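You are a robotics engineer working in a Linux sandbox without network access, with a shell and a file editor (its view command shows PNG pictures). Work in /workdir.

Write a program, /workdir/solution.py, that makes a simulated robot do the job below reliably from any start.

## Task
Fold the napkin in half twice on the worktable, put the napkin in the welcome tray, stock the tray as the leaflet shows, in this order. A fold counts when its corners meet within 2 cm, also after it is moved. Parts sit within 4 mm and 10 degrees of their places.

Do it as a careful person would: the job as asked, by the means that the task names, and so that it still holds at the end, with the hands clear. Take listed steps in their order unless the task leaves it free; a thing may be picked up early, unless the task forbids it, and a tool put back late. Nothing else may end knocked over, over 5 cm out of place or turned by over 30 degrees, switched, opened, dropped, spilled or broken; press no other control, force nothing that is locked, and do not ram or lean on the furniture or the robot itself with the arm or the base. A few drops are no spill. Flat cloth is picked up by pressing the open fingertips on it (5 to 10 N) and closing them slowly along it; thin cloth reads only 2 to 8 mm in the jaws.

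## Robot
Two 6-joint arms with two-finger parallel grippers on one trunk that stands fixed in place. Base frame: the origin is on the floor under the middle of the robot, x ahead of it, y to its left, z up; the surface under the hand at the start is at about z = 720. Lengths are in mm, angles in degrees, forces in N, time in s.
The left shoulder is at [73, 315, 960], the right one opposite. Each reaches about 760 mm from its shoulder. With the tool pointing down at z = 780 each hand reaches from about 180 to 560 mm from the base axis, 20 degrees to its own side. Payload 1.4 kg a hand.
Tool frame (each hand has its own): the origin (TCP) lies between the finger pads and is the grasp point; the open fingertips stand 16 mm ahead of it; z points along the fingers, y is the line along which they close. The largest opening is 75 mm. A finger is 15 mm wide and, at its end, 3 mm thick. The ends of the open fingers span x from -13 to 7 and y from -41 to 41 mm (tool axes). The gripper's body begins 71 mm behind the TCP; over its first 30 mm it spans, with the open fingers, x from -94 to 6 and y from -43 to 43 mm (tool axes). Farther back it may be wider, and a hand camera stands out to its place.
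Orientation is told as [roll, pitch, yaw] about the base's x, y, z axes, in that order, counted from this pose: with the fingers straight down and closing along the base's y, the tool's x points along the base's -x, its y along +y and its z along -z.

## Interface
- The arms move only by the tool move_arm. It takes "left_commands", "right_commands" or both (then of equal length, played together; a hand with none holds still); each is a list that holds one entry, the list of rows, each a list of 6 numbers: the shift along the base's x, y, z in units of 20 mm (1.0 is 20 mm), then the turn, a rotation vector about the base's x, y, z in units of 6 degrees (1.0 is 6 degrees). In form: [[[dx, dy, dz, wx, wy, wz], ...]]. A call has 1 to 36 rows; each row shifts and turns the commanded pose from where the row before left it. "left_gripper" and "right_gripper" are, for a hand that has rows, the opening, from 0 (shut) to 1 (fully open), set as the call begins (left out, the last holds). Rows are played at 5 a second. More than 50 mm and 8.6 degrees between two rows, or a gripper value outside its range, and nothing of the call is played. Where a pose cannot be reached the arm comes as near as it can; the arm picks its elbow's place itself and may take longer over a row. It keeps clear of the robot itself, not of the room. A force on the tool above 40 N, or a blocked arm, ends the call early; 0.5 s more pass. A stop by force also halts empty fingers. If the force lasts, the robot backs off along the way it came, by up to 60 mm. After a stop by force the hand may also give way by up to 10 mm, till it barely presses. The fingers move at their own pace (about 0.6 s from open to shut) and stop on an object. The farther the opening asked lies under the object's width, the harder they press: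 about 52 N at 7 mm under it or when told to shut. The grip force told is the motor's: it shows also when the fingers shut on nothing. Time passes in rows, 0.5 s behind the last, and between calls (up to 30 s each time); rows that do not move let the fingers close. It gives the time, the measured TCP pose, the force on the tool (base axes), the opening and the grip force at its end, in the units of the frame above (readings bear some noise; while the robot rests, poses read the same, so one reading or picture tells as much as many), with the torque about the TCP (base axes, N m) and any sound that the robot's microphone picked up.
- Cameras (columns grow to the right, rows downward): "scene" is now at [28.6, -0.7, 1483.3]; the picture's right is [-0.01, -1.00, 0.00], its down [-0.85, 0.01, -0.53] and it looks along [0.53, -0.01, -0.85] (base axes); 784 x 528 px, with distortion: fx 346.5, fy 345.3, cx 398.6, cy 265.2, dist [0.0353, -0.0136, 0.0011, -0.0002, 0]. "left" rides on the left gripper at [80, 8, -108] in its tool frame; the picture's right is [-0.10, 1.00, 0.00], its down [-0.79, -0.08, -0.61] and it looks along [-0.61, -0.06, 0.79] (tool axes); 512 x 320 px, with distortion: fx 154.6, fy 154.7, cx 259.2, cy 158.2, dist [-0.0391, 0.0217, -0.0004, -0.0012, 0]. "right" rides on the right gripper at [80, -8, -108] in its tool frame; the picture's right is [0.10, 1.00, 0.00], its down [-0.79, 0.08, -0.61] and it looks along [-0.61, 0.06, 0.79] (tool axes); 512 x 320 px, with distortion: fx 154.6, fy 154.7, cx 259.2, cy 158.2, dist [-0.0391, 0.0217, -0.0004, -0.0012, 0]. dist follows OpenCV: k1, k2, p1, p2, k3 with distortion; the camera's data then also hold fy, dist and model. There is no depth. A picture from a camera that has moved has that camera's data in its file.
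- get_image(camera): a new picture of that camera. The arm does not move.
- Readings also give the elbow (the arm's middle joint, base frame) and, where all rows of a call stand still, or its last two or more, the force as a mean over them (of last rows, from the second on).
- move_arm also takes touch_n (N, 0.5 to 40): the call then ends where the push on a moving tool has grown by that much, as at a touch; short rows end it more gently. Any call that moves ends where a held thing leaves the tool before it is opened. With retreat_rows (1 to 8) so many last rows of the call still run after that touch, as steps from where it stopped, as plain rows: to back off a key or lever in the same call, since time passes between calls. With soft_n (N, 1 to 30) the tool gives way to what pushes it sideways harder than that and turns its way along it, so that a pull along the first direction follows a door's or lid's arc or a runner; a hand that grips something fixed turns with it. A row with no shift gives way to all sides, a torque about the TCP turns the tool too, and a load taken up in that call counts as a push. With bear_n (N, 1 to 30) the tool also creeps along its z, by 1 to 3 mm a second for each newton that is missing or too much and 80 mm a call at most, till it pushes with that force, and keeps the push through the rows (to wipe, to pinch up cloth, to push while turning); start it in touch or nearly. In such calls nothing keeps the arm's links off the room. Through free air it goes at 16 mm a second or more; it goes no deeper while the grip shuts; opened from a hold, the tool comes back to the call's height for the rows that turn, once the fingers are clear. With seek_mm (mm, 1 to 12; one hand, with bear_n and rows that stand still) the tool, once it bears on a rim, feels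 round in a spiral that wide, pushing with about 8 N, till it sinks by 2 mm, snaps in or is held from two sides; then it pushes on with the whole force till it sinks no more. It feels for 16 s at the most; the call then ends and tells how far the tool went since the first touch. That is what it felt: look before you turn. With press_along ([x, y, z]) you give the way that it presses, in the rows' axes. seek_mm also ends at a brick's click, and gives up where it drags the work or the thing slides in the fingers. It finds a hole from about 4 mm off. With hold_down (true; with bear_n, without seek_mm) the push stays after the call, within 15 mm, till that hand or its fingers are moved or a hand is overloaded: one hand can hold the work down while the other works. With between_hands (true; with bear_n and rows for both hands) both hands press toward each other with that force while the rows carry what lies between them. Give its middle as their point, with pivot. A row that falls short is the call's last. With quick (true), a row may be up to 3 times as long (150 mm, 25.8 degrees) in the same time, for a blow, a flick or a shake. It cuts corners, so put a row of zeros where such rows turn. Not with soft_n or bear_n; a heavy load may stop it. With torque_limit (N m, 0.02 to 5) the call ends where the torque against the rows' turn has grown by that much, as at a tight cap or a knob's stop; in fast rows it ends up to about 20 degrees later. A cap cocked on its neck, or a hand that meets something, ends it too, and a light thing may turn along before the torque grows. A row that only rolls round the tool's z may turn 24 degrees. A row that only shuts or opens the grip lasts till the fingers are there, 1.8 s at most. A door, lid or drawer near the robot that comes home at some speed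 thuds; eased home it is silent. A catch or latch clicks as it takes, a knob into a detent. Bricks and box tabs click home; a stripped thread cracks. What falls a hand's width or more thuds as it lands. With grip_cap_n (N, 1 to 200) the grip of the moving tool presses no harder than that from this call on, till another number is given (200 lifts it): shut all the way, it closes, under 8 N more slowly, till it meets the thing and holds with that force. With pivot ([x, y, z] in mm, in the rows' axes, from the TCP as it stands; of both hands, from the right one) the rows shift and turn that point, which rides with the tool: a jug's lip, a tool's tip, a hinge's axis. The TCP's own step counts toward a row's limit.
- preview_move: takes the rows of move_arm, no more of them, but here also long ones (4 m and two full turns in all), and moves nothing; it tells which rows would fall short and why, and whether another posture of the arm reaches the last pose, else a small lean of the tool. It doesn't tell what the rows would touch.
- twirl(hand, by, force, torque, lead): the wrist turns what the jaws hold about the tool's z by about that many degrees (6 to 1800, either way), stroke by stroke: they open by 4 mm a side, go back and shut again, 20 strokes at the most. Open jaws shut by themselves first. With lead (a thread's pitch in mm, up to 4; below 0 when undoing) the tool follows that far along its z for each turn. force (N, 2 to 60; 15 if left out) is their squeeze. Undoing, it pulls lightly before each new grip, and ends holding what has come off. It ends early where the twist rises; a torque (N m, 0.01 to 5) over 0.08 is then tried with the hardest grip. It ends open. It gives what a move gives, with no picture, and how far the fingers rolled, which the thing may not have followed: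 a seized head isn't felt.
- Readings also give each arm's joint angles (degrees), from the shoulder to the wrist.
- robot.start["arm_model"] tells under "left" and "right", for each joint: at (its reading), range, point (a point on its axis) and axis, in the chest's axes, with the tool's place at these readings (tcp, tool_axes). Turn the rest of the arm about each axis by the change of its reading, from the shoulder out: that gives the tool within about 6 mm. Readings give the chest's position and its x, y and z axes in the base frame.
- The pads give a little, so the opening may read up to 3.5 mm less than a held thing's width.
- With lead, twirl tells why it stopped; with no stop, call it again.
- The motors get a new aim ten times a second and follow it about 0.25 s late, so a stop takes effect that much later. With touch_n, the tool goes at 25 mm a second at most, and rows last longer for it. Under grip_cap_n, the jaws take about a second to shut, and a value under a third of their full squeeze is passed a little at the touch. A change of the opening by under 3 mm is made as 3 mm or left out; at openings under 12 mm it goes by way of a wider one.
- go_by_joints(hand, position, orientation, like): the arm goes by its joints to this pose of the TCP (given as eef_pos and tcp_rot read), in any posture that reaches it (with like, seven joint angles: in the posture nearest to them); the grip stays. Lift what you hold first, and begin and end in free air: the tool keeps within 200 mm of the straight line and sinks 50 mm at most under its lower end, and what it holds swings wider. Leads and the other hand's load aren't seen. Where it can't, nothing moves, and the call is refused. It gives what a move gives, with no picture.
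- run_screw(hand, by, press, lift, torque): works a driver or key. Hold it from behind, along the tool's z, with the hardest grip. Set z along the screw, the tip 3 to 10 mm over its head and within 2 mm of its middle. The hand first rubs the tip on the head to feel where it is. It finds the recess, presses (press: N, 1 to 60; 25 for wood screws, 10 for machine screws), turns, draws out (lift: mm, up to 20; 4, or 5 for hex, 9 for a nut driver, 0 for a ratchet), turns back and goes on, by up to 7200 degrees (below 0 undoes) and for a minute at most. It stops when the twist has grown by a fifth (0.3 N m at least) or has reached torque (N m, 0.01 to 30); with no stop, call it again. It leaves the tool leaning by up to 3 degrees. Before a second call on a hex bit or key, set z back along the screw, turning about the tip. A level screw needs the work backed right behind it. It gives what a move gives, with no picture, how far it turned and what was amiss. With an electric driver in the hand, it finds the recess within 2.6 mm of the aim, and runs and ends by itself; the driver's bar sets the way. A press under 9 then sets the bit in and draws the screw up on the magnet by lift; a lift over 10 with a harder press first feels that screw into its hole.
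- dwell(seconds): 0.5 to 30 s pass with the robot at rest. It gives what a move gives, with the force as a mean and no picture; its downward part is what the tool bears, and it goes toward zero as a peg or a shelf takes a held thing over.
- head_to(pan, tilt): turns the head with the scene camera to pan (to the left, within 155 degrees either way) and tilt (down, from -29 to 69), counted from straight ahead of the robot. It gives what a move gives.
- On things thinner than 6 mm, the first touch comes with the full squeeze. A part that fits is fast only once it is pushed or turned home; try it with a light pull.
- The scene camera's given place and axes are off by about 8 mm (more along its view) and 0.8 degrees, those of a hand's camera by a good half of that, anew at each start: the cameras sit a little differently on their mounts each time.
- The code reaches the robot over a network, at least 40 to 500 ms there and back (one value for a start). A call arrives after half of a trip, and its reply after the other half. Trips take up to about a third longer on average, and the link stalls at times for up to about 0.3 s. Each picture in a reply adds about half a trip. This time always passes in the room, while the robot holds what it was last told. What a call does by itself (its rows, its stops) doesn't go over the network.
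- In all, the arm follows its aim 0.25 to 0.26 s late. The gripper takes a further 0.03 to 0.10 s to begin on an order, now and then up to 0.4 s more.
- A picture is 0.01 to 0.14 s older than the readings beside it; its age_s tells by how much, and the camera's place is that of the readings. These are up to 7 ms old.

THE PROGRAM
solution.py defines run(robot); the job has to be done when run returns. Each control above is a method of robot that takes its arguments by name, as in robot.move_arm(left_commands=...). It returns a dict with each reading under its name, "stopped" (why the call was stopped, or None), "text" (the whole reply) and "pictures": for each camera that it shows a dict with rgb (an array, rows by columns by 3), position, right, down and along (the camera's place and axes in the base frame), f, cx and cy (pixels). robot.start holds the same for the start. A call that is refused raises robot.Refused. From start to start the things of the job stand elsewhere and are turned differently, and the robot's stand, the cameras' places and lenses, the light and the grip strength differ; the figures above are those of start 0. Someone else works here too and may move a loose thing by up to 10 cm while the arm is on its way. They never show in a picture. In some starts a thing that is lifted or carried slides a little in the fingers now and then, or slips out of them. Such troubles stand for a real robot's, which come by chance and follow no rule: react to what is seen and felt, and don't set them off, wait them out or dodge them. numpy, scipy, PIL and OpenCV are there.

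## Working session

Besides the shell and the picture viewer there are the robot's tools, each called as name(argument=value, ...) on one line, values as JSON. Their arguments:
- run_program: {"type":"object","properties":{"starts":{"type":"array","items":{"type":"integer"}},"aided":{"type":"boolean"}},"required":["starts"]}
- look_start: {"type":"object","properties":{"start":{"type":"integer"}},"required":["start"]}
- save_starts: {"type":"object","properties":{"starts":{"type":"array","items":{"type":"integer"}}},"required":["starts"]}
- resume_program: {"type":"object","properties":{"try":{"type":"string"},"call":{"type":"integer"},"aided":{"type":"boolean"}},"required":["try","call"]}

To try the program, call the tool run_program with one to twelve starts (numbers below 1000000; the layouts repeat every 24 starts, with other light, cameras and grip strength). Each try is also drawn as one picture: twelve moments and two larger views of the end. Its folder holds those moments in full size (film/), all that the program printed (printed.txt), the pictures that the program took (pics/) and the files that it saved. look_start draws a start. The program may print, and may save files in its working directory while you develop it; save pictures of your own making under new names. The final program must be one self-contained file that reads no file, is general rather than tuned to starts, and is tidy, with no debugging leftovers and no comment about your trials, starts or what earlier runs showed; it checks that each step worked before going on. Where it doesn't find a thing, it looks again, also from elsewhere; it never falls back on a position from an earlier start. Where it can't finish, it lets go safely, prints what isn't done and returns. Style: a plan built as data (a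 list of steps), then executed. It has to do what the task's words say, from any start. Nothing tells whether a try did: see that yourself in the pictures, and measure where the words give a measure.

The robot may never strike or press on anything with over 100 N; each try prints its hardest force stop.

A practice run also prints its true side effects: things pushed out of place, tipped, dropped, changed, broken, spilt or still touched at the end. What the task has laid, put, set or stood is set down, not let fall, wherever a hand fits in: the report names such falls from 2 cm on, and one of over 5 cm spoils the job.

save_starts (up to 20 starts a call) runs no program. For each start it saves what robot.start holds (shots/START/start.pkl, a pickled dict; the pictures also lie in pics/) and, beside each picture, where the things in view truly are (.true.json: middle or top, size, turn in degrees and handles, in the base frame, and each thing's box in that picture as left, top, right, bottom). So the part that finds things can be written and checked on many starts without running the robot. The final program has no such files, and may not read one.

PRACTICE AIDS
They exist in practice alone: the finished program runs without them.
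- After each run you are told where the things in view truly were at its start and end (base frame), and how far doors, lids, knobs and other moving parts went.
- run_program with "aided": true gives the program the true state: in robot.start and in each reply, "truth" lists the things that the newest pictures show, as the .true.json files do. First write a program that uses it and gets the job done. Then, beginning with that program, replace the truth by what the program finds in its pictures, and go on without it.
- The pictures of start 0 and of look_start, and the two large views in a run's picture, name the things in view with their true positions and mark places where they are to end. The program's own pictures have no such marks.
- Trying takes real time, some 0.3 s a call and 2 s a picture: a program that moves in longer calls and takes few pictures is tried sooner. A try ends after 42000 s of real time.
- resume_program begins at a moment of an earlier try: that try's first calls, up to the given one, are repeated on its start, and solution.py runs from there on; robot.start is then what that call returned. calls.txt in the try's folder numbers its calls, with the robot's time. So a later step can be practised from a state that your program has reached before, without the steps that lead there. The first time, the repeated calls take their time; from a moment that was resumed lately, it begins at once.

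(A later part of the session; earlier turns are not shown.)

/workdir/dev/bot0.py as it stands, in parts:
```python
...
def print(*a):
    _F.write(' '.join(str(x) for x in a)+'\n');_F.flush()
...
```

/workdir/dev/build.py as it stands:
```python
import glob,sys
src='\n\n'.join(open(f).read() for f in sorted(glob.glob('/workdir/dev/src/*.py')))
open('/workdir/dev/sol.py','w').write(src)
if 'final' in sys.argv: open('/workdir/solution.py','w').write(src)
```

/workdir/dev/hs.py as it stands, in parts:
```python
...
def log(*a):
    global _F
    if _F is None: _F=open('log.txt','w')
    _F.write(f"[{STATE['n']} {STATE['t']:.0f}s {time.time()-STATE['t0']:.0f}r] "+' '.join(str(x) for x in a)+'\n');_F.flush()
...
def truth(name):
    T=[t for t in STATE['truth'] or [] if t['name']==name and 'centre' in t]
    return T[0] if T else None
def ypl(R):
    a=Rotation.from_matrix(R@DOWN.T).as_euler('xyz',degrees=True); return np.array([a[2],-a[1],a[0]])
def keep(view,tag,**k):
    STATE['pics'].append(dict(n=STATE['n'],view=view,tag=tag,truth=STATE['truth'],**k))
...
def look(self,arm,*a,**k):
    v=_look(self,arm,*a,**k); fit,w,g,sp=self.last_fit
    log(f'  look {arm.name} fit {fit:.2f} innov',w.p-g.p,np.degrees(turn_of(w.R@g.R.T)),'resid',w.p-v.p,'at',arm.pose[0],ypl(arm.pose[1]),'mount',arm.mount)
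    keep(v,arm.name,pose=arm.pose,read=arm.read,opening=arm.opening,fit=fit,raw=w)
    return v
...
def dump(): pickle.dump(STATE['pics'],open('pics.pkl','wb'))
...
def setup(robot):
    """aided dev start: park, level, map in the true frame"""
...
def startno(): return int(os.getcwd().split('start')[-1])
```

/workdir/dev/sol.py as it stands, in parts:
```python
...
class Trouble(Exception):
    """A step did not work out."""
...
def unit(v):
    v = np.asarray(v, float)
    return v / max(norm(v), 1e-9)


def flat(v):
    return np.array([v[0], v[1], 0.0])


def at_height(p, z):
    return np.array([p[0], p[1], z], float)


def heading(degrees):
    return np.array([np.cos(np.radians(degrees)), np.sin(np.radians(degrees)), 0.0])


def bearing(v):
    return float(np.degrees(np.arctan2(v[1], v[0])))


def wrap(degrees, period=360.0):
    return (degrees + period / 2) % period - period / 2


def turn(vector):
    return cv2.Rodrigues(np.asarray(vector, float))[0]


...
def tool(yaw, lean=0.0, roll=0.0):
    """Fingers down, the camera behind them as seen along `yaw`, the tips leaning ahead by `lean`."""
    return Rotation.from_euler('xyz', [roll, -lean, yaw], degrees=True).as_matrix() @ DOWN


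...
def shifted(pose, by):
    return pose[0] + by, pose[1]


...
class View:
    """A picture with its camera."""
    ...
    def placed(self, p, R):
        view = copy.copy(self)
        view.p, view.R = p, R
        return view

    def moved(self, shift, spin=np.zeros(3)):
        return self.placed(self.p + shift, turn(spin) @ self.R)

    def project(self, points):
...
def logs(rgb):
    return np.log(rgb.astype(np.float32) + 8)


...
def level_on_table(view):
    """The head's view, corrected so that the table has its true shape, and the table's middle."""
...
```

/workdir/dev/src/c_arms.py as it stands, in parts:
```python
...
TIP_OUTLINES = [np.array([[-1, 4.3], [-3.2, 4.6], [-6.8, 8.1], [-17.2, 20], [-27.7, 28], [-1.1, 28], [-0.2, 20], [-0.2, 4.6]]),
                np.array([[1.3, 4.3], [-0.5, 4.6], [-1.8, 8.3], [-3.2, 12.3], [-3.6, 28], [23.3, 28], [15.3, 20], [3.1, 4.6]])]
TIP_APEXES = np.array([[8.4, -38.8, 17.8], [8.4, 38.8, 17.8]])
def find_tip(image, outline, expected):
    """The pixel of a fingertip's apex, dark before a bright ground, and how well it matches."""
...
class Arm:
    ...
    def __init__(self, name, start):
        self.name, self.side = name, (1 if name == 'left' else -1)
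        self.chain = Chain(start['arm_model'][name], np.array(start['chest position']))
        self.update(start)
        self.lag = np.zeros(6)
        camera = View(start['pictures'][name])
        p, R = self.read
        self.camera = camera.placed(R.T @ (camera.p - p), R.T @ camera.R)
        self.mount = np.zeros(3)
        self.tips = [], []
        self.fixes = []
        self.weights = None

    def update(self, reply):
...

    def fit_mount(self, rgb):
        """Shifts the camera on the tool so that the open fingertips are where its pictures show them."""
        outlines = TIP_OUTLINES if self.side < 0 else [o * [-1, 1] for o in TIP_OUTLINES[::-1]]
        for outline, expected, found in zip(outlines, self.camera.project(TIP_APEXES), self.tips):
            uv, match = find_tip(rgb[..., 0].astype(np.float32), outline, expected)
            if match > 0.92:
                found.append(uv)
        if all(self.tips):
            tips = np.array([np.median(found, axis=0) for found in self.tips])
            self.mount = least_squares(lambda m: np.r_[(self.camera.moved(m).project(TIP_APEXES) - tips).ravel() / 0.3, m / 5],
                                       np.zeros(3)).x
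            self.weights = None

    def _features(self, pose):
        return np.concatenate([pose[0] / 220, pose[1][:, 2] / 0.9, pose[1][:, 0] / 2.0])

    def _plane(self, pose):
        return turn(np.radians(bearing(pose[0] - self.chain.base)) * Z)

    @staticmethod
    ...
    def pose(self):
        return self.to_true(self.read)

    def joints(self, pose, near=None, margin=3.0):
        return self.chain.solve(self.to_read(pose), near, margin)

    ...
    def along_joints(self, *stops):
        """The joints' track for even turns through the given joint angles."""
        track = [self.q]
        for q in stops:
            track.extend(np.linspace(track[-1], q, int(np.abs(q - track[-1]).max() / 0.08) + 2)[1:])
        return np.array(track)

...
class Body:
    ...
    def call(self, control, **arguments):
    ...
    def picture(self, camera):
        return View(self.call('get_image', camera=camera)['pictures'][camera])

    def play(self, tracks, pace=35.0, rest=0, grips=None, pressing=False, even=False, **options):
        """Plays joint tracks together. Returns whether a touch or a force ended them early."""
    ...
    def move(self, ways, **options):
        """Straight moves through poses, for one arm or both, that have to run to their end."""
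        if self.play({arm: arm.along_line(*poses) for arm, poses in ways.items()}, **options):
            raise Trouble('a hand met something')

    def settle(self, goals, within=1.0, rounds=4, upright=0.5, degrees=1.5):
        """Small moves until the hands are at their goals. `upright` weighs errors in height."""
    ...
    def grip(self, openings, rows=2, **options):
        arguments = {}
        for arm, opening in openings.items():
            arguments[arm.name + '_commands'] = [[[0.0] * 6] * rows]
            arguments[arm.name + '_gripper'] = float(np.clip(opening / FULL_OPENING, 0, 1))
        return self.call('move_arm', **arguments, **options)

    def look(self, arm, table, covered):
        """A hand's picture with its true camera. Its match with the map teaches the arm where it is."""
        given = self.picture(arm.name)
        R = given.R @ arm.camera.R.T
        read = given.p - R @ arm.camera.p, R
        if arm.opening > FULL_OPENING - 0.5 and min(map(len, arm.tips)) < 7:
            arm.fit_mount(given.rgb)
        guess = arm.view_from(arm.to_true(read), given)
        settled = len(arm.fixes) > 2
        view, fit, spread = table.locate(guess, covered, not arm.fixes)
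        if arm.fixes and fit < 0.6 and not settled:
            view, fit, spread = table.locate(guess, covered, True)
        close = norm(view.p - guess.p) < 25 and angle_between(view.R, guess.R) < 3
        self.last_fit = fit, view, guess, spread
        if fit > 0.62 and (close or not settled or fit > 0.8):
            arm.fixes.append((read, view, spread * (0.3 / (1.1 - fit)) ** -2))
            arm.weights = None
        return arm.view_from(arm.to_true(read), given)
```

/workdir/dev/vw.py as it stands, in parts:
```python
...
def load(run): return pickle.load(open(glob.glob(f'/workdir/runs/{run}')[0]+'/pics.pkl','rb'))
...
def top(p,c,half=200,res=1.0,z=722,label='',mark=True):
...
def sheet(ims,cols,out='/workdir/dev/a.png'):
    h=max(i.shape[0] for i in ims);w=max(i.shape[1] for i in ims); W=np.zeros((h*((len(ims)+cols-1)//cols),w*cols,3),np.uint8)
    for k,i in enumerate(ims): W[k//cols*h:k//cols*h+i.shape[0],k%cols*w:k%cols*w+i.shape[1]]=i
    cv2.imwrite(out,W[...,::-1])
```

View /workdir/dev/a.png

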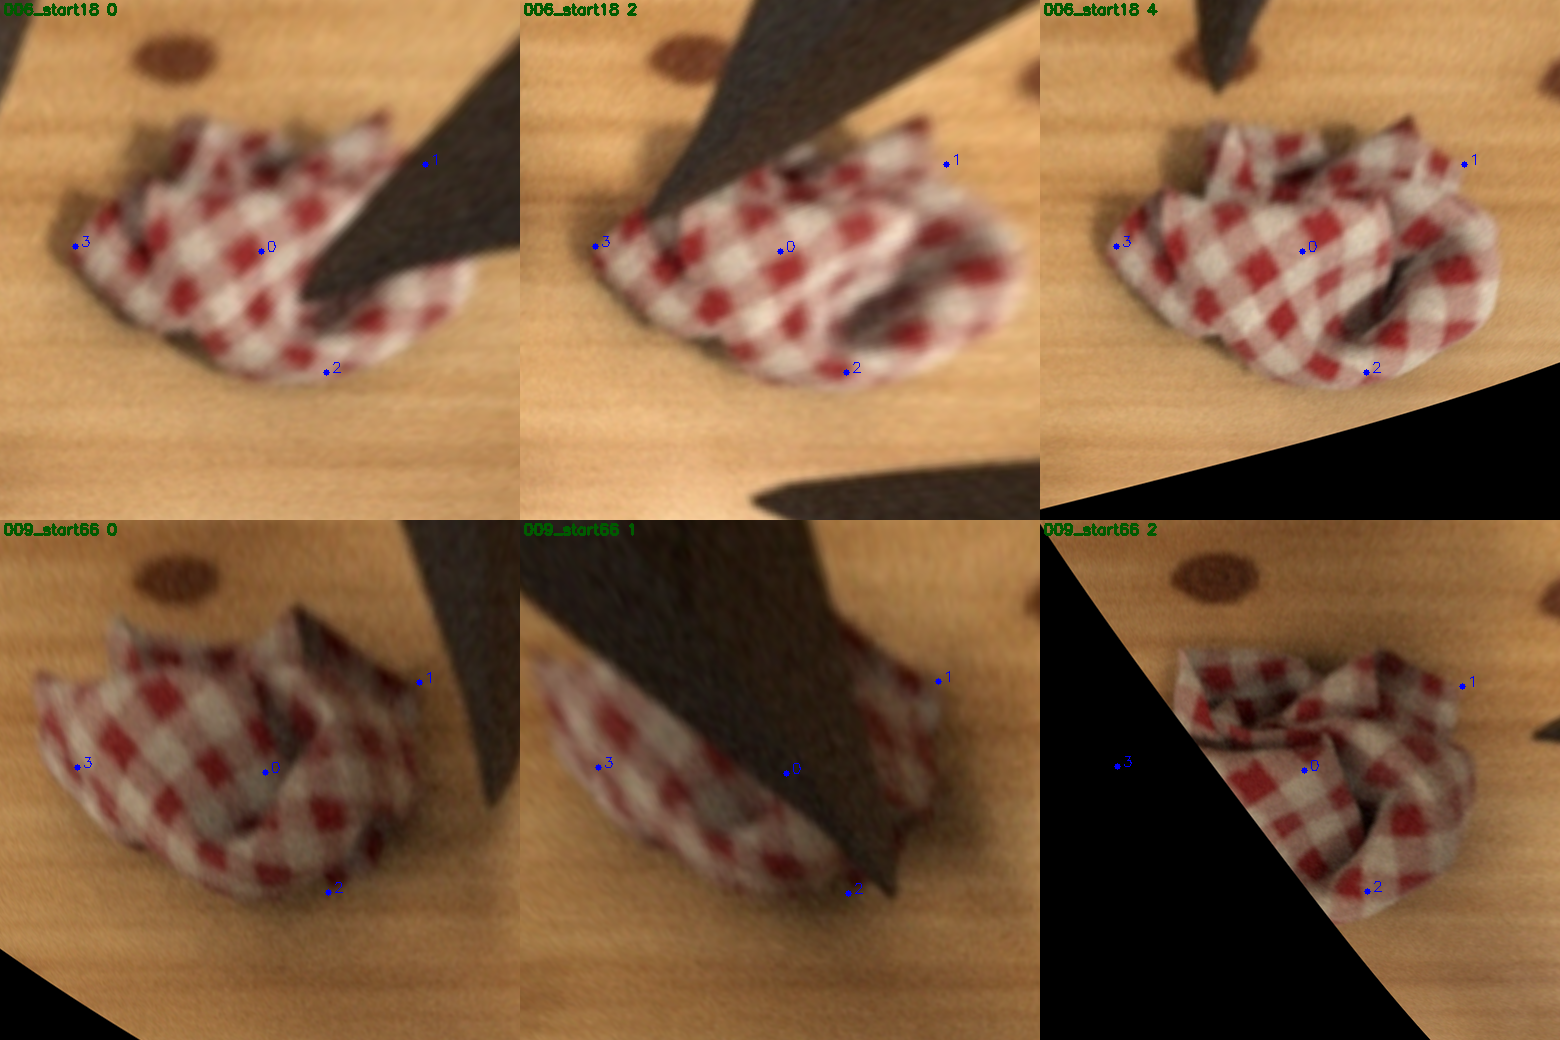

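```bash
cd /workdir; python - <<'E'
p='dev/src/c_arms.py'; s=open(p).read()
old=s[s.index('    def fit_mount'):s.index('    def _features')]
new='''    def fit_mount(self, rgb):
        """Shifts the camera on the tool so that the open fingertips are where its pictures show them."""
        self.backdrops.append(rgb[..., 0].astype(np.float32))
        images = self.backdrops[-1], np.percentile(self.backdrops, 85, axis=0).astype(np.float32)
        outlines = TIP_OUTLINES if self.side < 0 else [o * [-1, 1] for o in TIP_OUTLINES[::-1]]
        for i, expected in enumerate(self.camera.project(TIP_APEXES)):
            found = [find_tip(image, outlines[i], expected) for image in images]
            self.tips[i] = max(found + [self.tips[i]], key=lambda tip: tip[1])
        if self.tip_match > 0.8:
            tips = np.array([uv for uv, _ in self.tips])
            self.mount = least_squares(lambda m: np.r_[(self.camera.moved(m).project(TIP_APEXES) - tips).ravel() / 0.3, m / 5],
                                       np.zeros(3)).x
            self.weights = None

    @property
    def tip_match(self):
        return min(match for _, match in self.tips)

'''
s=s.replace(old,new).replace("self.tips = [], []","self.backdrops, self.tips = [], [(None, 0.0)] * 2")
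s=s.replace("min(map(len, arm.tips)) < 7:","len(arm.backdrops) < 16:")
open(p,'w').write(s)
E
python dev/build.py
sed -i "s/'mount',arm.mount)/'mount',arm.mount,f'{arm.tip_match:.2f}')/" dev/hs.py
cat > dev/cl.py <<'E'
from hs import *
NIB=np.array([5.,0,16])
class Cl:
    def __init__(s,robot,resume=None):
        if resume is None:
            s.b,s.head,s.M,s.cov=setup(robot)
            s.N=np.array(truth('napkin')['centre'])
        else:
            d=pickle.load(open(resume,'rb')); s.__dict__.update(d); s.b.robot=robot
        s.L,s.R=s.b.arms
    def save(s,name):
        r=s.b.robot; s.b.robot=None; pickle.dump(s.__dict__,open(name+'.pkl','wb')); s.b.robot=r; log('SAVED',name)
    def jgo(s,goals,**k): s.b.play({a:a.along_joints(a.joints(g)) for a,g in goals.items()},**k)
    def scene(s,tag='scene'):
        v=s.b.picture('scene').placed(s.head.p,s.head.R); keep(v,tag); t=truth('napkin')
        if t: log('NAP',tag,t['top_z'],t['lies_open'],np.array(t['own_corners']).astype(int).tolist())
        return np.array(t['own_corners']) if t else None
    def look(s,a): return s.b.look(a,s.M,s.cov)
    def at(s,a,p,yaw,lean=0,radial=False,margin=6):
        """nib at p"""
        for extra in range(0,85,4):
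            if radial: R=turn(np.radians(extra)*np.cross(unit(flat(p)-a.chain.base),Z))@tool(yaw,lean)
            else: R=tool(yaw,lean+extra*(1 if abs(wrap(yaw-bearing(p-a.chain.base)))<90 else -1))
            g=(np.array(p,float)-R@NIB,R)
            if a.joints(g,margin=margin) is not None: return g
        raise Trouble(f'no reach {a.name} {p} {yaw}')
    def calibrate(s):
        N=s.N
        for k,(d,z,yaw) in enumerate([((-90,130),900,30),((-30,120),880,-10),((-110,100),800,-20)]):
            s.jgo({a:s.at(a,at_height(N+[d[0],a.side*d[1],0],z),-a.side*yaw) for a in s.b.arms},rest=1)
            for a in s.b.arms: s.look(a)
    def away(s,arms=None):
        s.jgo({a:(np.array([230,a.side*430,960.]),tool(a.side*20,0)) for a in arms or s.b.arms},rest=1)
    def pinch(s,P,op=75,deep=22,up=70,cap=60):
        """P: arm->(point,yaw,lean)"""
        b=s.b; G={a:s.at(a,at_height(p,720),y,l) for a,(p,y,l) in P.items()}
        def high(a,h):
            p,y,l=P[a]; g=shifted(G[a],h*Z)
            return g if a.joints(g,margin=3) is not None else s.at(a,at_height(p,720+h),y,l,True)
        b.play({a:a.along_joints(a.joints(high(a,170))) for a in G},grips={a:op for a in G})
        b.move({a:[high(a,up)] for a in G},rest=1)
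        for a in G: s.look(a)
        b.move({a:[shifted(g,12*Z)] for a,g in G.items()},pace=15,rest=1); b.settle({a:shifted(g,12*Z) for a,g in G.items()},within=2.5,rounds=2)
        b.move({a:[shifted(g,-deep*Z)] for a,g in G.items()},pace=10,rest=1,pressing=True)
        for a in G: log('press',a.name,a.pose[0]+a.pose[1]@NIB,'want',P[a][0],ypl(G[a][1]),a.force)
        b.grip({a:0 for a in G},rows=6,grip_cap_n=cap)
        for a in G: log('grip',a.name,a.opening,a.squeeze,a.pose[0]+a.pose[1]@NIB); s.look(a)
        return G
    def nib(s,a): return a.pose[0]+a.pose[1]@NIB
    def carry(s,W,**k):
        """W: arm->[(p,yaw,lean)]"""
        s.b.move({a:[s.at(a,np.array(p,float),y,l,True) for p,y,l in w] for a,w in W.items()},**k)
    def release(s,arms,op=40,back=None):
        s.b.grip({a:op for a in arms},rows=3)
        s.b.move({a:[s.at(a,s.nib(a)+[0,0,h],ypl(a.pose[1])[0],ypl(a.pose[1])[1],True) for h in (30,130)] for a in arms},pace=25)
E
cat > solution.py <<'E'
import sys; sys.path.insert(0,'/workdir/dev')
from cl import *
@guarded
def run(robot):
    V=[(45,0),(45,1),(-45,0),(135,0),(-45,1),(135,1)][startno()//24%6]; log('variant',V); yawk,shake=V
    s=Cl(robot); b,L,R,N=s.b,s.L,s.R,s.N
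    s.calibrate(); s.away([L]); oc=s.scene()
    p=oc[1]+15*heading(105); s.pinch({R:(p,-60,0)})
    s.carry({R:[(at_height(p,800),-60,0),(at_height(N,1000),(yawk-60)/2,0),(at_height(N,1170),yawk,0)]},pace=25,rest=2); log(R.opening); s.scene('hang')
    if shake:
        b.call('move_arm',right_commands=[[[0,0,2.4,0,0,0],[0,0,-2.4,0,0,0]]*3+[[0,2.4,0,0,0,0],[0,-2.4,0,0,0,0]]*3+[[0]*6]*5]); s.scene('shaken')
    far=N+[100,100,0]; near=N+[-165,-190,0]
    s.carry({R:[(at_height(far,1150),yawk,0),(at_height(far*.9+near*.1,1080),yawk,0),(at_height(far*.15+near*.85,760),yawk,0),(at_height(near,728),yawk,0)]},pace=22,rest=1); log(R.opening)
    s.release([R]); s.away(); oc=s.scene('kite'); s.save('kite')
    u=unit(flat(oc[3]-oc[1])); k=max((0,2),key=lambda i:abs(np.cross(u,oc[i]-oc[1])[2])); log('side',k)
    v=unit(flat(unit(oc[1]-oc[k])+unit(oc[3]-oc[k])))
    fold=lambda y,a,p: bearing(p-a.chain.base)+wrap(y-bearing(p-a.chain.base),180)
    s.pinch({R:(oc[1]+22*u,fold(bearing(u),R,oc[1]),0),L:(oc[k]+22*v,fold(bearing(v),L,oc[k]),0)})
    yl,yr=ypl(L.pose[1])[0],ypl(R.pose[1])[0]; c=N+[-60,0,0]
    s.carry({a:[(at_height(s.nib(a),800),y,0),(at_height(c+[0,a.side*125,0],1060),-a.side*45,0)] for a,y in ((L,yl),(R,yr))},pace=22,rest=2); log(L.opening,R.opening,s.nib(L),s.nib(R)); s.scene('held')
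    s.carry({a:[(at_height(N+[x,a.side*128,0],z),-a.side*45,0) for x,z in ((150,1040),(130,990),(-120,760),(-160,728))] for a in b.arms},pace=22,rest=1); log(L.opening,R.opening,s.nib(L),s.nib(R))
    s.release(b.arms); s.away(); s.scene('flat'); s.save('flat')
E
```

```text
(no output)
```

run_program(starts=[18,42,66,90,114,138], aided=true)

```text
start 18: the program ran to its end; ended at 125 s after 40 calls; force stops 0; side effects: none; picture: runs/010_start18/film.png
truly, at the start (base frame, mm): napkin middle [457.0, 40.0, 742.0], its own corners [[462.0, 38.0, 720.0], [503.0, -40.0, 725.0], [401.0, 6.0, 721.0], [464.0, 132.0, 721.0]], 20% lying open; worktable top [660.0, -5.0, 720.0], turned -90.0 degrees; welcome tray top [477.0, -402.0, 726.0], turned 14.0 degrees; welcome tray middle [462.0, -341.0, 734.0], turned 14.0 degrees; schnapps flask middle [398.0, 492.0, 740.0], turned 4.0 degrees; cranberry jam jar middle [559.0, 401.0, 753.0], turned 155.0 degrees; apricot jam jar middle [326.0, 255.0, 753.0], turned -78.0 degrees; little honey jar middle [495.0, 294.0, 753.0], turned -88.0 degrees; pewter cup middle [492.0, 374.0, 751.0], turned -88.0 degrees; pewter cup middle [601.0, 328.0, 751.0], turned -132.0 degrees; souvenir cow bell middle [420.0, 291.0, 757.0], turned -88.0 degrees; wooden heart middle [339.0, 343.0, 759.0], turned 8.0 degrees; pantry board middle [458.0, 332.0, 724.0], turned -88.0 degrees
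truly, at the end (base frame, mm): napkin middle [386.0, -42.0, 728.0], its own corners [[463.0, -4.0, 722.0], [273.0, -189.0, 745.0], [413.0, -70.0, 721.0], [484.0, 125.0, 725.0]], 52% lying open; welcome tray top [477.0, -402.0, 726.0], turned 14.0 degrees; welcome tray middle [462.0, -341.0, 734.0], turned 14.0 degrees; schnapps flask middle [398.0, 492.0, 740.0], turned 4.0 degrees; cranberry jam jar middle [559.0, 401.0, 753.0], turned 155.0 degrees; apricot jam jar middle [326.0, 255.0, 753.0], turned -78.0 degrees; little honey jar middle [495.0, 294.0, 753.0], turned -88.0 degrees; pewter cup middle [492.0, 374.0, 751.0], turned -88.0 degrees; pewter cup middle [601.0, 328.0, 751.0], turned -132.0 degrees; wooden heart middle [339.0, 343.0, 759.0], turned 8.0 degrees; pantry board middle [458.0, 332.0, 724.0], turned -88.0 degrees; welcome tray leaflet middle [819.0, -100.0, 853.0], turned -87.0 degrees
EXC rm: arm.along_line(*poses) for arm, poses in ways.items()}, **options):
                       ~~~~~~~~~~~~~~^^^^^^^^
  File "/workdir/dev/sol.py", line 508, in along_line
    raise Trouble(f'the {self.name} hand cannot reach {b[0].round()}')
sol.Trouble: the left hand cannot reach [448.   4. 748.]

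start 42: the program ran to its end; ended at 87 s after 35 calls; force stops 0; side effects: none; picture: runs/010_start42/film.png
truly, at the start (base frame, mm): napkin middle [457.0, 40.0, 742.0], its own corners [[462.0, 38.0, 720.0], [503.0, -40.0, 725.0], [401.0, 6.0, 721.0], [464.0, 132.0, 721.0]], 20% lying open; worktable top [660.0, -5.0, 720.0], turned -90.0 degrees; welcome tray top [477.0, -402.0, 726.0], turned 14.0 degrees; welcome tray middle [462.0, -341.0, 734.0], turned 14.0 degrees; schnapps flask middle [398.0, 492.0, 740.0], turned 4.0 degrees; cranberry jam jar middle [559.0, 401.0, 753.0], turned 155.0 degrees; apricot jam jar middle [326.0, 255.0, 753.0], turned -78.0 degrees; little honey jar middle [495.0, 294.0, 753.0], turned -88.0 degrees; pewter cup middle [492.0, 374.0, 751.0], turned -88.0 degrees; pewter cup middle [601.0, 328.0, 751.0], turned -132.0 degrees; souvenir cow bell middle [420.0, 291.0, 757.0], turned -88.0 degrees; wooden heart middle [339.0, 343.0, 759.0], turned 8.0 degrees; pantry board middle [458.0, 332.0, 724.0], turned -88.0 degrees
truly, at the end (base frame, mm): napkin middle [500.0, 82.0, 743.0], its own corners [[523.0, 134.0, 746.0], [504.0, 159.0, 721.0], [486.0, 26.0, 721.0], [596.0, 119.0, 721.0]], 21% lying open; worktable top [660.0, -5.0, 720.0], turned -90.0 degrees; welcome tray top [477.0, -402.0, 726.0], turned 14.0 degrees; welcome tray middle [462.0, -341.0, 734.0], turned 14.0 degrees; schnapps flask middle [398.0, 492.0, 740.0], turned 4.0 degrees; cranberry jam jar middle [559.0, 401.0, 753.0], turned 155.0 degrees; apricot jam jar middle [326.0, 255.0, 753.0], turned -78.0 degrees; little honey jar middle [495.0, 294.0, 753.0], turned -88.0 degrees; pewter cup middle [492.0, 374.0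, 751.0], turned -88.0 degrees; pewter cup middle [601.0, 328.0, 751.0], turned -132.0 degrees; souvenir cow bell middle [420.0, 291.0, 757.0], turned -88.0 degrees; wooden heart middle [339.0, 343.0, 759.0], turned 8.0 degrees; pantry board middle [458.0, 332.0, 724.0], turned -88.0 degrees
EXC y", line 36, in pinch
    b=s.b; G={a:s.at(a,at_height(p,720),y,l) for a,(p,y,l) in P.items()}
                ~~~~^^^^^^^^^^^^^^^^^^^^^^^^
  File "/workdir/dev/cl.py", line 26, in at
    raise Trouble(f'no reach {a.name} {p} {yaw}')
sol.Trouble: no reach right [524.2 150.2 720. ] -23.4985656759521

start 66: the program ran to its end; ended at 136 s after 53 calls; force stops 0; side effects: none; picture: runs/010_start66/film.png
truly, at the start (base frame, mm): napkin middle [457.0, 40.0, 742.0], its own corners [[462.0, 38.0, 720.0], [503.0, -40.0, 725.0], [401.0, 6.0, 721.0], [464.0, 132.0, 721.0]], 20% lying open; worktable top [660.0, -5.0, 720.0], turned -90.0 degrees; welcome tray top [477.0, -402.0, 726.0], turned 14.0 degrees; welcome tray middle [462.0, -341.0, 734.0], turned 14.0 degrees; schnapps flask middle [398.0, 492.0, 740.0], turned 4.0 degrees; cranberry jam jar middle [559.0, 401.0, 753.0], turned 155.0 degrees; apricot jam jar middle [326.0, 255.0, 753.0], turned -78.0 degrees; little honey jar middle [495.0, 294.0, 753.0], turned -88.0 degrees; pewter cup middle [492.0, 374.0, 751.0], turned -88.0 degrees; pewter cup middle [601.0, 328.0, 751.0], turned -132.0 degrees; souvenir cow bell middle [420.0, 291.0, 757.0], turned -88.0 degrees; wooden heart middle [339.0, 343.0, 759.0], turned 8.0 degrees; pantry board middle [458.0, 332.0, 724.0], turned -88.0 degrees
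truly, at the end (base frame, mm): napkin middle [318.0, -15.0, 727.0], its own corners [[414.0, -77.0, 721.0], [236.0, -109.0, 638.0], [297.0, -28.0, 729.0], [458.0, 76.0, 730.0]], 34% lying open; worktable top [660.0, -5.0, 720.0], turned -90.0 degrees; welcome tray top [477.0, -402.0, 726.0], turned 14.0 degrees; welcome tray middle [462.0, -341.0, 734.0], turned 14.0 degrees; schnapps flask middle [398.0, 492.0, 740.0], turned 4.0 degrees; apricot jam jar middle [326.0, 255.0, 753.0], turned -78.0 degrees

start 90: the program ran to its end; ended at 46 s after 22 calls; force stops 0; side effects: welcome napkin is still touched; picture: runs/010_start90/film.png
truly, at the start (base frame, mm): napkin middle [457.0, 40.0, 742.0], its own corners [[462.0, 38.0, 720.0], [503.0, -40.0, 725.0], [401.0, 6.0, 721.0], [464.0, 132.0, 721.0]], 20% lying open; worktable top [660.0, -5.0, 720.0], turned -90.0 degrees; welcome tray top [477.0, -402.0, 726.0], turned 14.0 degrees; welcome tray middle [462.0, -341.0, 734.0], turned 14.0 degrees; schnapps flask middle [398.0, 492.0, 740.0], turned 4.0 degrees; cranberry jam jar middle [559.0, 401.0, 753.0], turned 155.0 degrees; apricot jam jar middle [326.0, 255.0, 753.0], turned -78.0 degrees; little honey jar middle [495.0, 294.0, 753.0], turned -88.0 degrees; pewter cup middle [492.0, 374.0, 751.0], turned -88.0 degrees; pewter cup middle [601.0, 328.0, 751.0], turned -132.0 degrees; souvenir cow bell middle [420.0, 291.0, 757.0], turned -88.0 degrees; wooden heart middle [339.0, 343.0, 759.0], turned 8.0 degrees; pantry board middle [458.0, 332.0, 724.0], turned -88.0 degrees
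truly, at the end (base frame, mm): napkin middle [455.0, 43.0, 740.0], its own corners [[462.0, 38.0, 720.0], [503.0, -31.0, 732.0], [400.0, 7.0, 721.0], [460.0, 134.0, 721.0]], 20% lying open; worktable top [660.0, -5.0, 720.0], turned -90.0 degrees; welcome tray top [477.0, -402.0, 726.0], turned 14.0 degrees; welcome tray middle [462.0, -341.0, 734.0], turned 14.0 degrees; schnapps flask middle [398.0, 492.0, 740.0], turned 4.0 degrees; cranberry jam jar middle [559.0, 401.0, 753.0], turned 155.0 degrees; apricot jam jar middle [326.0, 255.0, 753.0], turned -78.0 degrees; little honey jar middle [495.0, 294.0, 753.0], turned -88.0 degrees; pewter cup middle [492.0, 374.0, 751.0], turned -88.0 degrees; pewter cup middle [601.0, 328.0, 751.0], turned -132.0 degrees; souvenir cow bell middle [420.0, 291.0, 757.0], turned -88.0 degrees; wooden heart middle [339.0, 343.0, 759.0], turned 8.0 degrees; welcome tray leaflet middle [819.0, -100.0, 853.0], turned -87.0 degrees; pantry board middle [458.0, 332.0, 724.0], turned -88.0 degrees
EXC arm.along_line(*poses) for arm, poses in ways.items()}, **options):
                       ~~~~~~~~~~~~~~^^^^^^^^
  File "/workdir/dev/sol.py", line 508, in along_line
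    raise Trouble(f'the {self.name} hand cannot reach {b[0].round()}')
sol.Trouble: the right hand cannot reach [ 445.   36. 1181.]

start 114: the program ran to its end; ended at 97 s after 42 calls; force stops 0; side effects: none; picture: runs/010_start114/film.png
truly, at the start (base frame, mm): napkin middle [457.0, 40.0, 742.0], its own corners [[462.0, 38.0, 720.0], [503.0, -40.0, 725.0], [401.0, 6.0, 721.0], [464.0, 132.0, 721.0]], 20% lying open; worktable top [660.0, -5.0, 720.0], turned -90.0 degrees; welcome tray top [477.0, -402.0, 726.0], turned 14.0 degrees; welcome tray middle [462.0, -341.0, 734.0], turned 14.0 degrees; schnapps flask middle [398.0, 492.0, 740.0], turned 4.0 degrees; cranberry jam jar middle [559.0, 401.0, 753.0], turned 155.0 degrees; apricot jam jar middle [326.0, 255.0, 753.0], turned -78.0 degrees; little honey jar middle [495.0, 294.0, 753.0], turned -88.0 degrees; pewter cup middle [492.0, 374.0, 751.0], turned -88.0 degrees; pewter cup middle [601.0, 328.0, 751.0], turned -132.0 degrees; souvenir cow bell middle [420.0, 291.0, 757.0], turned -88.0 degrees; wooden heart middle [339.0, 343.0, 759.0], turned 8.0 degrees; pantry board middle [458.0, 332.0, 724.0], turned -88.0 degrees
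truly, at the end (base frame, mm): napkin middle [498.0, 99.0, 739.0], its own corners [[571.0, 34.0, 722.0], [424.0, -9.0, 721.0], [460.0, 54.0, 721.0], [589.0, 162.0, 726.0]], 25% lying open; worktable top [660.0, -5.0, 720.0], turned -90.0 degrees; welcome tray top [477.0, -402.0, 726.0], turned 14.0 degrees; welcome tray middle [462.0, -341.0, 734.0], turned 14.0 degrees; schnapps flask middle [398.0, 492.0, 740.0], turned 4.0 degrees; apricot jam jar middle [326.0, 255.0, 753.0], turned -78.0 degrees; little honey jar middle [495.0, 294.0, 753.0], turned -88.0 degrees; pewter cup middle [601.0, 328.0, 751.0], turned -132.0 degrees; souvenir cow bell middle [420.0, 291.0, 757.0], turned -88.0 degrees; wooden heart middle [339.0, 343.0, 759.0], turned 8.0 degrees; pantry board middle [458.0, 332.0, 724.0], turned -88.0 degrees; welcome tray leaflet middle [819.0, -100.0, 853.0], turned -87.0 degrees
EXC ev/hs.py", line 14, in call
    r=_call(self,control,**k); STATE['n']+=1; STATE['t']=r.get('time_s',STATE['t'])
  File "/workdir/dev/sol.py", line 574, in call
    raise Trouble(f'{control} was refused: {refusal}')
sol.Trouble: move_arm was refused: row 1 steps farther than a row can; nothing moved

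start 138: the program ran to its end; ended at 82 s after 40 calls; force stops 0; side effects: none; picture: runs/010_start138/film.png
truly, at the start (base frame, mm): napkin middle [457.0, 40.0, 742.0], its own corners [[462.0, 38.0, 720.0], [503.0, -40.0, 725.0], [401.0, 6.0, 721.0], [464.0, 132.0, 721.0]], 20% lying open; worktable top [660.0, -5.0, 720.0], turned -90.0 degrees; welcome tray top [477.0, -402.0, 726.0], turned 14.0 degrees; welcome tray middle [462.0, -341.0, 734.0], turned 14.0 degrees; schnapps flask middle [398.0, 492.0, 740.0], turned 4.0 degrees; cranberry jam jar middle [559.0, 401.0, 753.0], turned 155.0 degrees; apricot jam jar middle [326.0, 255.0, 753.0], turned -78.0 degrees; little honey jar middle [495.0, 294.0, 753.0], turned -88.0 degrees; pewter cup middle [492.0, 374.0, 751.0], turned -88.0 degrees; pewter cup middle [601.0, 328.0, 751.0], turned -132.0 degrees; souvenir cow bell middle [420.0, 291.0, 757.0], turned -88.0 degrees; wooden heart middle [339.0, 343.0, 759.0], turned 8.0 degrees; pantry board middle [458.0, 332.0, 724.0], turned -88.0 degrees
truly, at the end (base frame, mm): napkin middle [501.0, 74.0, 740.0], its own corners [[566.0, 128.0, 722.0], [392.0, 109.0, 721.0], [510.0, 8.0, 721.0], [562.0, 124.0, 723.0]], 20% lying open; worktable top [660.0, -5.0, 720.0], turned -90.0 degrees; welcome tray top [477.0, -402.0, 726.0], turned 14.0 degrees; welcome tray middle [462.0, -341.0, 734.0], turned 14.0 degrees; schnapps flask middle [398.0, 492.0, 740.0], turned 4.0 degrees; cranberry jam jar middle [559.0, 401.0, 753.0], turned 155.0 degrees; apricot jam jar middle [326.0, 255.0, 753.0], turned -78.0 degrees; little honey jar middle [495.0, 294.0, 753.0], turned -88.0 degrees; pewter cup middle [492.0, 374.0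, 751.0], turned -88.0 degrees; pewter cup middle [601.0, 328.0, 751.0], turned -132.0 degrees; souvenir cow bell middle [420.0, 291.0, 757.0], turned -88.0 degrees; wooden heart middle [339.0, 343.0, 759.0], turned 8.0 degrees; pantry board middle [458.0, 332.0, 724.0], turned -88.0 degrees; welcome tray leaflet middle [819.0, -100.0, 853.0], turned -87.0 degrees
EXC ev/hs.py", line 14, in call
    r=_call(self,control,**k); STATE['n']+=1; STATE['t']=r.get('time_s',STATE['t'])
  File "/workdir/dev/sol.py", line 574, in call
    raise Trouble(f'{control} was refused: {refusal}')
sol.Trouble: move_arm was refused: row 1 steps farther than a row can; nothing moved
```

```bash
cd /workdir; for s in 18 42 66 114 138; do echo == $s; grep -vE 'look|File|\^|Traceback|^ ' runs/010_start$s/log.txt | cut -c1-130 | sed 's/ [0-9]*s [0-9]*r\]/]/' | head -17; done; cd dev; python - <<'E'
from vw import *
ims=[]
for s in (18,66,42):
    for p in load(f'010_start{s}'):
        if p['tag'] in('kite','flat'): ims.append(top(p,(420,20),250,1.2,label=f'{s} {p["tag"]}'))
        if p['tag'] in('hang','held'): ims.append(cv2.resize(p['view'].rgb[50:350,230:530],(417,417)))
sheet(ims,4)
E
```

```text
== 18
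[0] variant (45, 0)
[3] map off [-5.1 -5.3  0. ]
[14] NAP scene 780.0 0.2 [[462, 38, 720], [503, -40, 725], [401, 6, 721], [464, 132, 721]]
[21] press right [498.5 -25.5 714.6] want [499.1 -25.5 725. ] [-60.  -0.   0.] [ 3.6  0.2 10.8]
[22] grip right 1.8 40.4 [500.  -24.3 714.2]
[29] 1.6
[30] NAP hang 1182.0 0.14 [[450, 81, 913], [457, 35, 1182], [475, -11, 907], [446, 45, 783]]
[32] 1.6
[36] NAP kite 754.0 0.52 [[463, -4, 722], [273, -189, 745], [413, -70, 721], [484, 125, 725]]
[36] SAVED kite
[36] side 0
sol.Trouble: the left hand cannot reach [448.   4. 748.]

== 42
[0] variant (45, 1)
[3] map off [-15.9  -1.7   0. ]
[14] NAP scene 780.0 0.2 [[462, 38, 720], [503, -40, 725], [401, 6, 721], [464, 132, 721]]
[21] press right [501.2 -25.7 714.5] want [499.1 -25.5 725. ] [-60.  -0.   0.] [-6.5 -4.4  7.4]
[22] grip right 1.7 20.1 [498.2 -26.1 714. ]
[26] 1.7
[27] NAP hang 1180.0 0.14 [[431, 76, 911], [456, 35, 1180], [451, -20, 898], [465, 17, 777]]
[28]    ! right hand out of reach, approached as far as the arm can: row 1 (row 1: the arm can't take that pose from this
[29] NAP shaken 1222.0 0.13 [[426, 67, 953], [453, 32, 1222], [441, -28, 940], [477, 20, 817]]
[30]    ! right hand out of reach, approached as far as the arm can: row 13 (row 13: the arm is stretched; short by 17.0 
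[31] 1.7
[35] NAP kite 791.0 0.21 [[523, 134, 746], [504, 159, 721], [486, 26, 721], [596, 119, 721]]
[35] SAVED kite
[35] side 2
sol.Trouble: no reach right [524.2 150.2 720. ] -23.4985656759521

== 66
[0] variant (-45, 0)
[3] map off [-2.5  2.6  0. ]
[14] NAP scene 780.0 0.2 [[462, 38, 720], [503, -40, 725], [401, 6, 721], [464, 132, 721]]
[20] press right [496.6 -27.3 715.6] want [499.1 -25.5 725. ] [-60.  -0.   0.] [-5.3 -4.1  8.2]
[21] grip right 2.0 5.4 [500.5 -24.5 715.5]
[27] 1.5
[28] NAP hang 1174.0 0.13 [[502, -25, 921], [453, 23, 1171], [450, -39, 924], [451, 80, 805]]
[30] 1.5
[34] NAP kite 755.0 0.52 [[432, -78, 721], [264, -159, 735], [399, -73, 721], [471, 160, 730]]
[34] SAVED kite
[34] side 0
[42] press right [ 277.1 -140.1  713.4] want [ 276.  -140.5  735. ] [57. -0.  0.] [-4.4  1.7 17.2]
[42] press left [415.9 -70.3 714.2] want [414.4 -64.8 721. ] [-36.9   8.    0. ] [ 3.8 -2.9  9. ]
[43] grip right 52.0 56.2 [ 270.2 -136.6  713.3]
[44] grip left 2.0 56.0 [415.4 -71.1 714.2]
[46]    ! left hand out of reach, approached as far as the arm can: row 7 (row 7: the arm would meet the other arm; shor
[46]    ! right hand out of reach, approached as far as the arm can: row 7 (row 7: the arm would meet the other arm; sho
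== 114
[0] variant (-45, 1)
[3] map off [-8.7 -2.7  0. ]
[14] NAP scene 780.0 0.2 [[462, 38, 720], [503, -40, 725], [401, 6, 721], [464, 132, 721]]
[21] press right [498.5 -25.8 714.2] want [499.1 -25.5 725. ] [-60.  -0.   0.] [-4.9 -5.   9.3]
[22] grip right 1.7 56.1 [502.1 -23.5 714.3]
[27] 1.4
[28] NAP hang 1172.0 0.14 [[494, 17, 914], [455, 24, 1172], [394, 4, 914], [490, 62, 789]]
[29]    ! right hand out of reach, approached as far as the arm can: row 1 (row 1: the arm can't take that pose from this
[30] NAP shaken 1215.0 0.14 [[492, 15, 958], [450, 21, 1215], [397, -9, 958], [475, 69, 831]]
[31]    ! right hand out of reach, approached as far as the arm can: row 13 (row 13: the arm is stretched; short by 8.0 m
[32] 1.4
[36] NAP kite 794.0 0.25 [[571, 34, 722], [424, -9, 721], [460, 54, 721], [589, 162, 726]]
[36] SAVED kite
[36] side 0
[37]    stopped stopped in row 19 (left hand): the arm was blocked (arm near the other arm); the commanded pose is now th
[38]    ! left hand out of reach, approached as far as the arm can: row 3 (row 3: the arm would meet the other arm; short
[38]    ! right hand out of reach, approached as far as the arm can: row 3 (row 3: the arm would meet the other arm; shor
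== 138
[0] variant (135, 1)
[3] map off [-8.1 -0.4  0. ]
[14] NAP scene 780.0 0.2 [[462, 38, 720], [503, -40, 725], [401, 6, 721], [464, 132, 721]]
[21] press right [494.9 -29.4 715.1] want [499.1 -25.5 725. ] [-60.  -0.   0.] [-9.5 -5.8  8.2]
[22] grip right 2.0 7.4 [499.1 -26.5 714.4]
[25] 2.0
[26] NAP hang 1167.0 0.14 [[450, 62, 910], [434, 35, 1166], [478, -16, 905], [451, 33, 787]]
[27]    ! right hand out of reach, approached as far as the arm can: row 1 (row 1: the arm can't take that pose from this 
[28] NAP shaken 1224.0 0.15 [[462, 80, 974], [433, 34, 1224], [465, -20, 960], [467, 32, 844]]
[29]    ! right hand out of reach, approached as far as the arm can: row 13 (row 13: the arm can't take that pose from thi
[30] 2.0
[34] NAP kite 788.0 0.2 [[566, 128, 722], [392, 109, 721], [510, 8, 721], [562, 124, 723]]
[34] SAVED kite
[34] side 2
[35]    ! left hand out of reach, approached as far as the arm can: row 20 (row 20: the arm would meet the other arm; sho
[35]    ! right hand out of reach, approached as far as the arm can: row 20 (row 20: the arm would meet the other arm; sh
[36]    ! left hand out of reach, approached as far as the arm can: row 1 (row 1: the arm would meet the other arm; short
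```

View /workdir/dev/a.png

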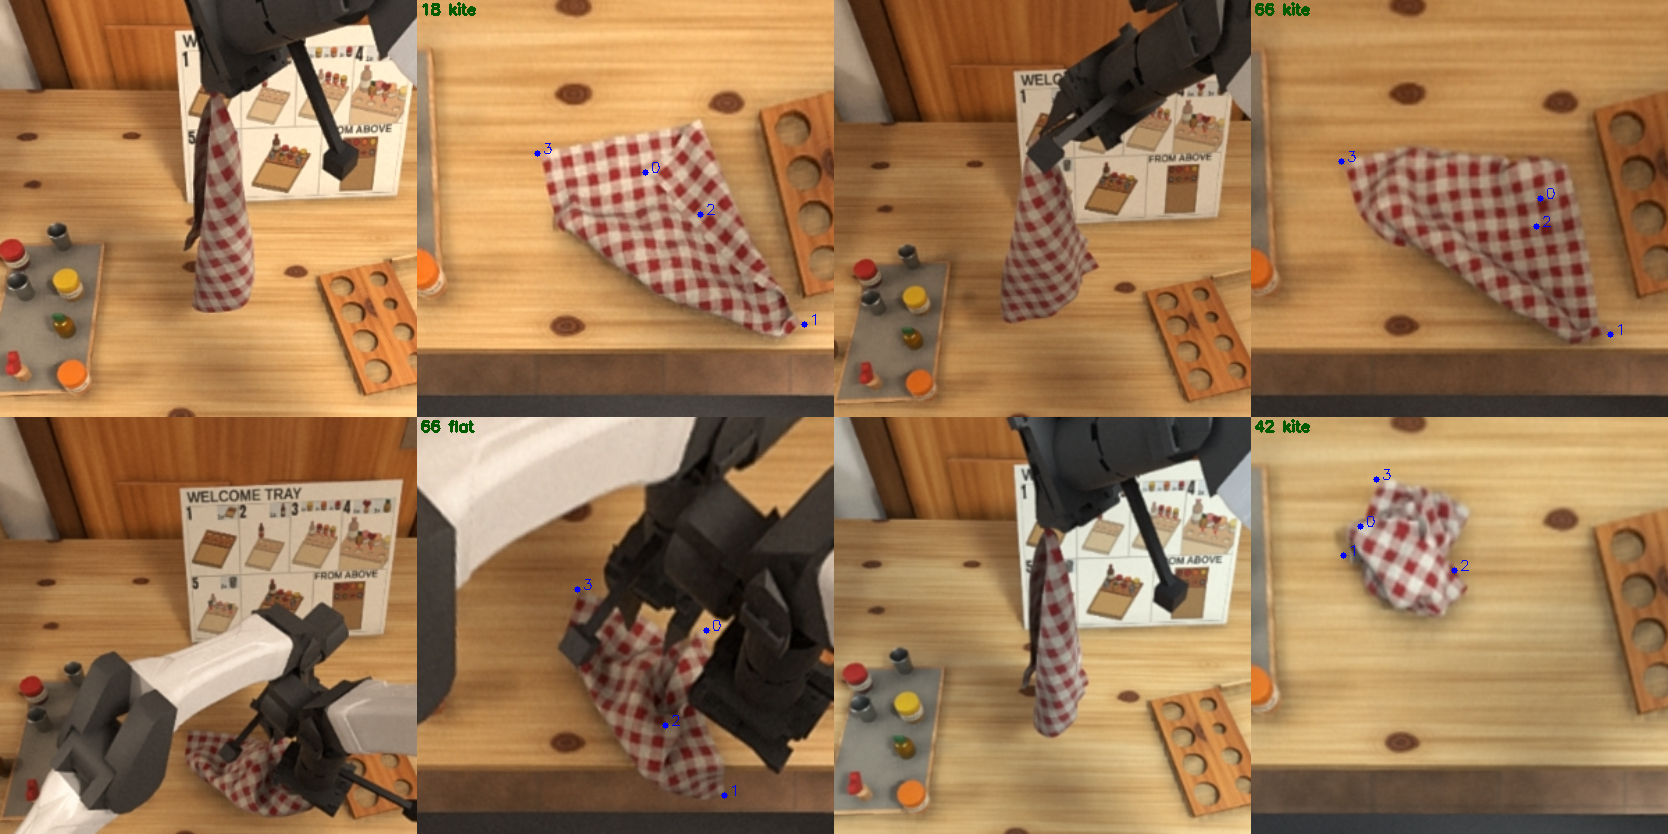

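```bash
cd /workdir
cd dev; cat > t9.py <<'E'
from vw import *
import json
np.set_printoptions(precision=2,suppress=True,linewidth=200)
V=[]
for r in sorted(glob.glob('/workdir/runs/0*/pics/004_scene.json')):
    j=json.load(open(r)); j['rgb']=cv2.imread(r[:-4]+'png')[...,::-1].copy()
    V.append((r.split('/')[3],j))
print(len(V),list(V[0][1].keys()))
E
python t9.py; ls ../shots/5
```

```text
20 ['position', 'right', 'down', 'along', 'f', 'cx', 'cy', 'fy', 'dist', 'model', 'age_s', 'rgb']
pics
start.pkl
```

save_starts(starts=[24,25,26,27,28,29,30,31,32,33,34,35,36,37,38,39,40,41,42,43])

```text
shots/24: start.pkl, pics/000_scene.true.json, pics/000_right.true.json, pics/000_left.true.json
shots/25: start.pkl, pics/000_scene.true.json, pics/000_right.true.json, pics/000_left.true.json
shots/26: start.pkl, pics/000_scene.true.json, pics/000_right.true.json, pics/000_left.true.json
shots/27: start.pkl, pics/000_scene.true.json, pics/000_right.true.json, pics/000_left.true.json
shots/28: start.pkl, pics/000_scene.true.json, pics/000_right.true.json, pics/000_left.true.json
shots/29: start.pkl, pics/000_scene.true.json, pics/000_right.true.json, pics/000_left.true.json
shots/30: start.pkl, pics/000_scene.true.json, pics/000_right.true.json, pics/000_left.true.json
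shots/31: start.pkl, pics/000_scene.true.json, pics/000_right.true.json, pics/000_left.true.json
shots/32: start.pkl, pics/000_scene.true.json, pics/000_right.true.json, pics/000_left.true.json
shots/33: start.pkl, pics/000_scene.true.json, pics/000_right.true.json, pics/000_left.true.json
shots/34: start.pkl, pics/000_scene.true.json, pics/000_right.true.json, pics/000_left.true.json
shots/35: start.pkl, pics/000_scene.true.json, pics/000_right.true.json, pics/000_left.true.json
shots/36: start.pkl, pics/000_scene.true.json, pics/000_right.true.json, pics/000_left.true.json
shots/37: start.pkl, pics/000_scene.true.json, pics/000_right.true.json, pics/000_left.true.json
shots/38: start.pkl, pics/000_scene.true.json, pics/000_right.true.json, pics/000_left.true.json
shots/39: start.pkl, pics/000_scene.true.json, pics/000_right.true.json, pics/000_left.true.json
shots/40: start.pkl, pics/000_scene.true.json, pics/000_right.true.json, pics/000_left.true.json
shots/41: start.pkl, pics/000_scene.true.json, pics/000_right.true.json, pics/000_left.true.json
shots/42: start.pkl, pics/000_scene.true.json, pics/000_right.true.json, pics/000_left.true.json
shots/43: start.pkl, pics/000_scene.true.json, pics/000_right.true.json, pics/000_left.true.json
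```

```bash
cd /workdir/dev; cat > t9.py <<'E'
from vw import *
import json
np.set_printoptions(precision=2,suppress=True,linewidth=200)
V={}
for r in sorted(glob.glob('/workdir/runs/0*/pics/004_scene.json')):
    j=json.load(open(r)); j['rgb']=cv2.imread(r[:-4]+'png')[...,::-1].copy()
    V[int(r.split('/')[3].split('start')[1])]=View(j)
ims=[]
for s,v in V.items():
    T=json.load(open(f'/workdir/shots/{s%24}/pics/000_scene.true.json'))['things']
    v,mid=level_on_table(v); c=mid+[-203,45]
    im=top(dict(view=v,truth=None),c,160,1.6,label='')
    L=logs(im); y=L[...,1]-L[...,2]; r=L[...,0]-L[...,1]
    cl=np.s_[85:115,70:125]; wd=np.s_[150:190,60:140]
    print(s,'wood y',np.percentile(y[wd],[2,50]),'r',np.median(r[wd]).round(2),np.median(im[wd],axis=(0,1)),'cloth y',np.percentile(y[cl],[5,50,98]),'r',np.percentile(r[cl],[5,95]))
    y0=np.median(y[wd])
    ims+=[im,np.repeat(np.clip((y0-y)*400+60,0,255).astype('u1')[...,None],3,2)]
sheet(ims,8)
E
python t9.py
```

```text
18 wood y [0.42 0.46] r 0.28 [225. 169. 104.] cloth y [0.1  0.13 0.19] r [0.11 1.01]
5 wood y [0.35 0.39] r 0.23 [205. 161. 106.] cloth y [0.02 0.06 0.1 ] r [0.07 0.92]
19 wood y [0.39 0.43] r 0.26 [190. 145.  91.] cloth y [0.06 0.1  0.13] r [0.09 1.03]
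2 wood y [0.37 0.42] r 0.27 [238. 180. 116.] cloth y [0.06 0.09 0.13] r [0.11 0.89]
114 wood y [0.37 0.42] r 0.27 [188. 141.  91.] cloth y [0.05 0.09 0.12] r [0.11 0.95]
138 wood y [0.49 0.53] r 0.29 [156. 115.  65.] cloth y [0.17 0.19 0.26] r [0.12 0.85]
162 wood y [0.34 0.39] r 0.23 [199. 156. 103.] cloth y [0.   0.06 0.09] r [0.07 1.02]
186 wood y [0.41 0.46] r 0.29 [196. 144.  88.] cloth y [0.09 0.13 0.19] r [0.12 1.06]
42 wood y [0.34 0.38] r 0.18 [204. 169. 113.] cloth y [0.02 0.05 0.08] r [0.02 0.81]
66 wood y [0.44 0.49] r 0.3 [182. 133.  79.] cloth y [0.13 0.15 0.22] r [0.13 0.97]
90 wood y [0.41 0.46] r 0.25 [195. 149.  92.] cloth y [0.08 0.12 0.2 ] r [0.09 1.  ]
```

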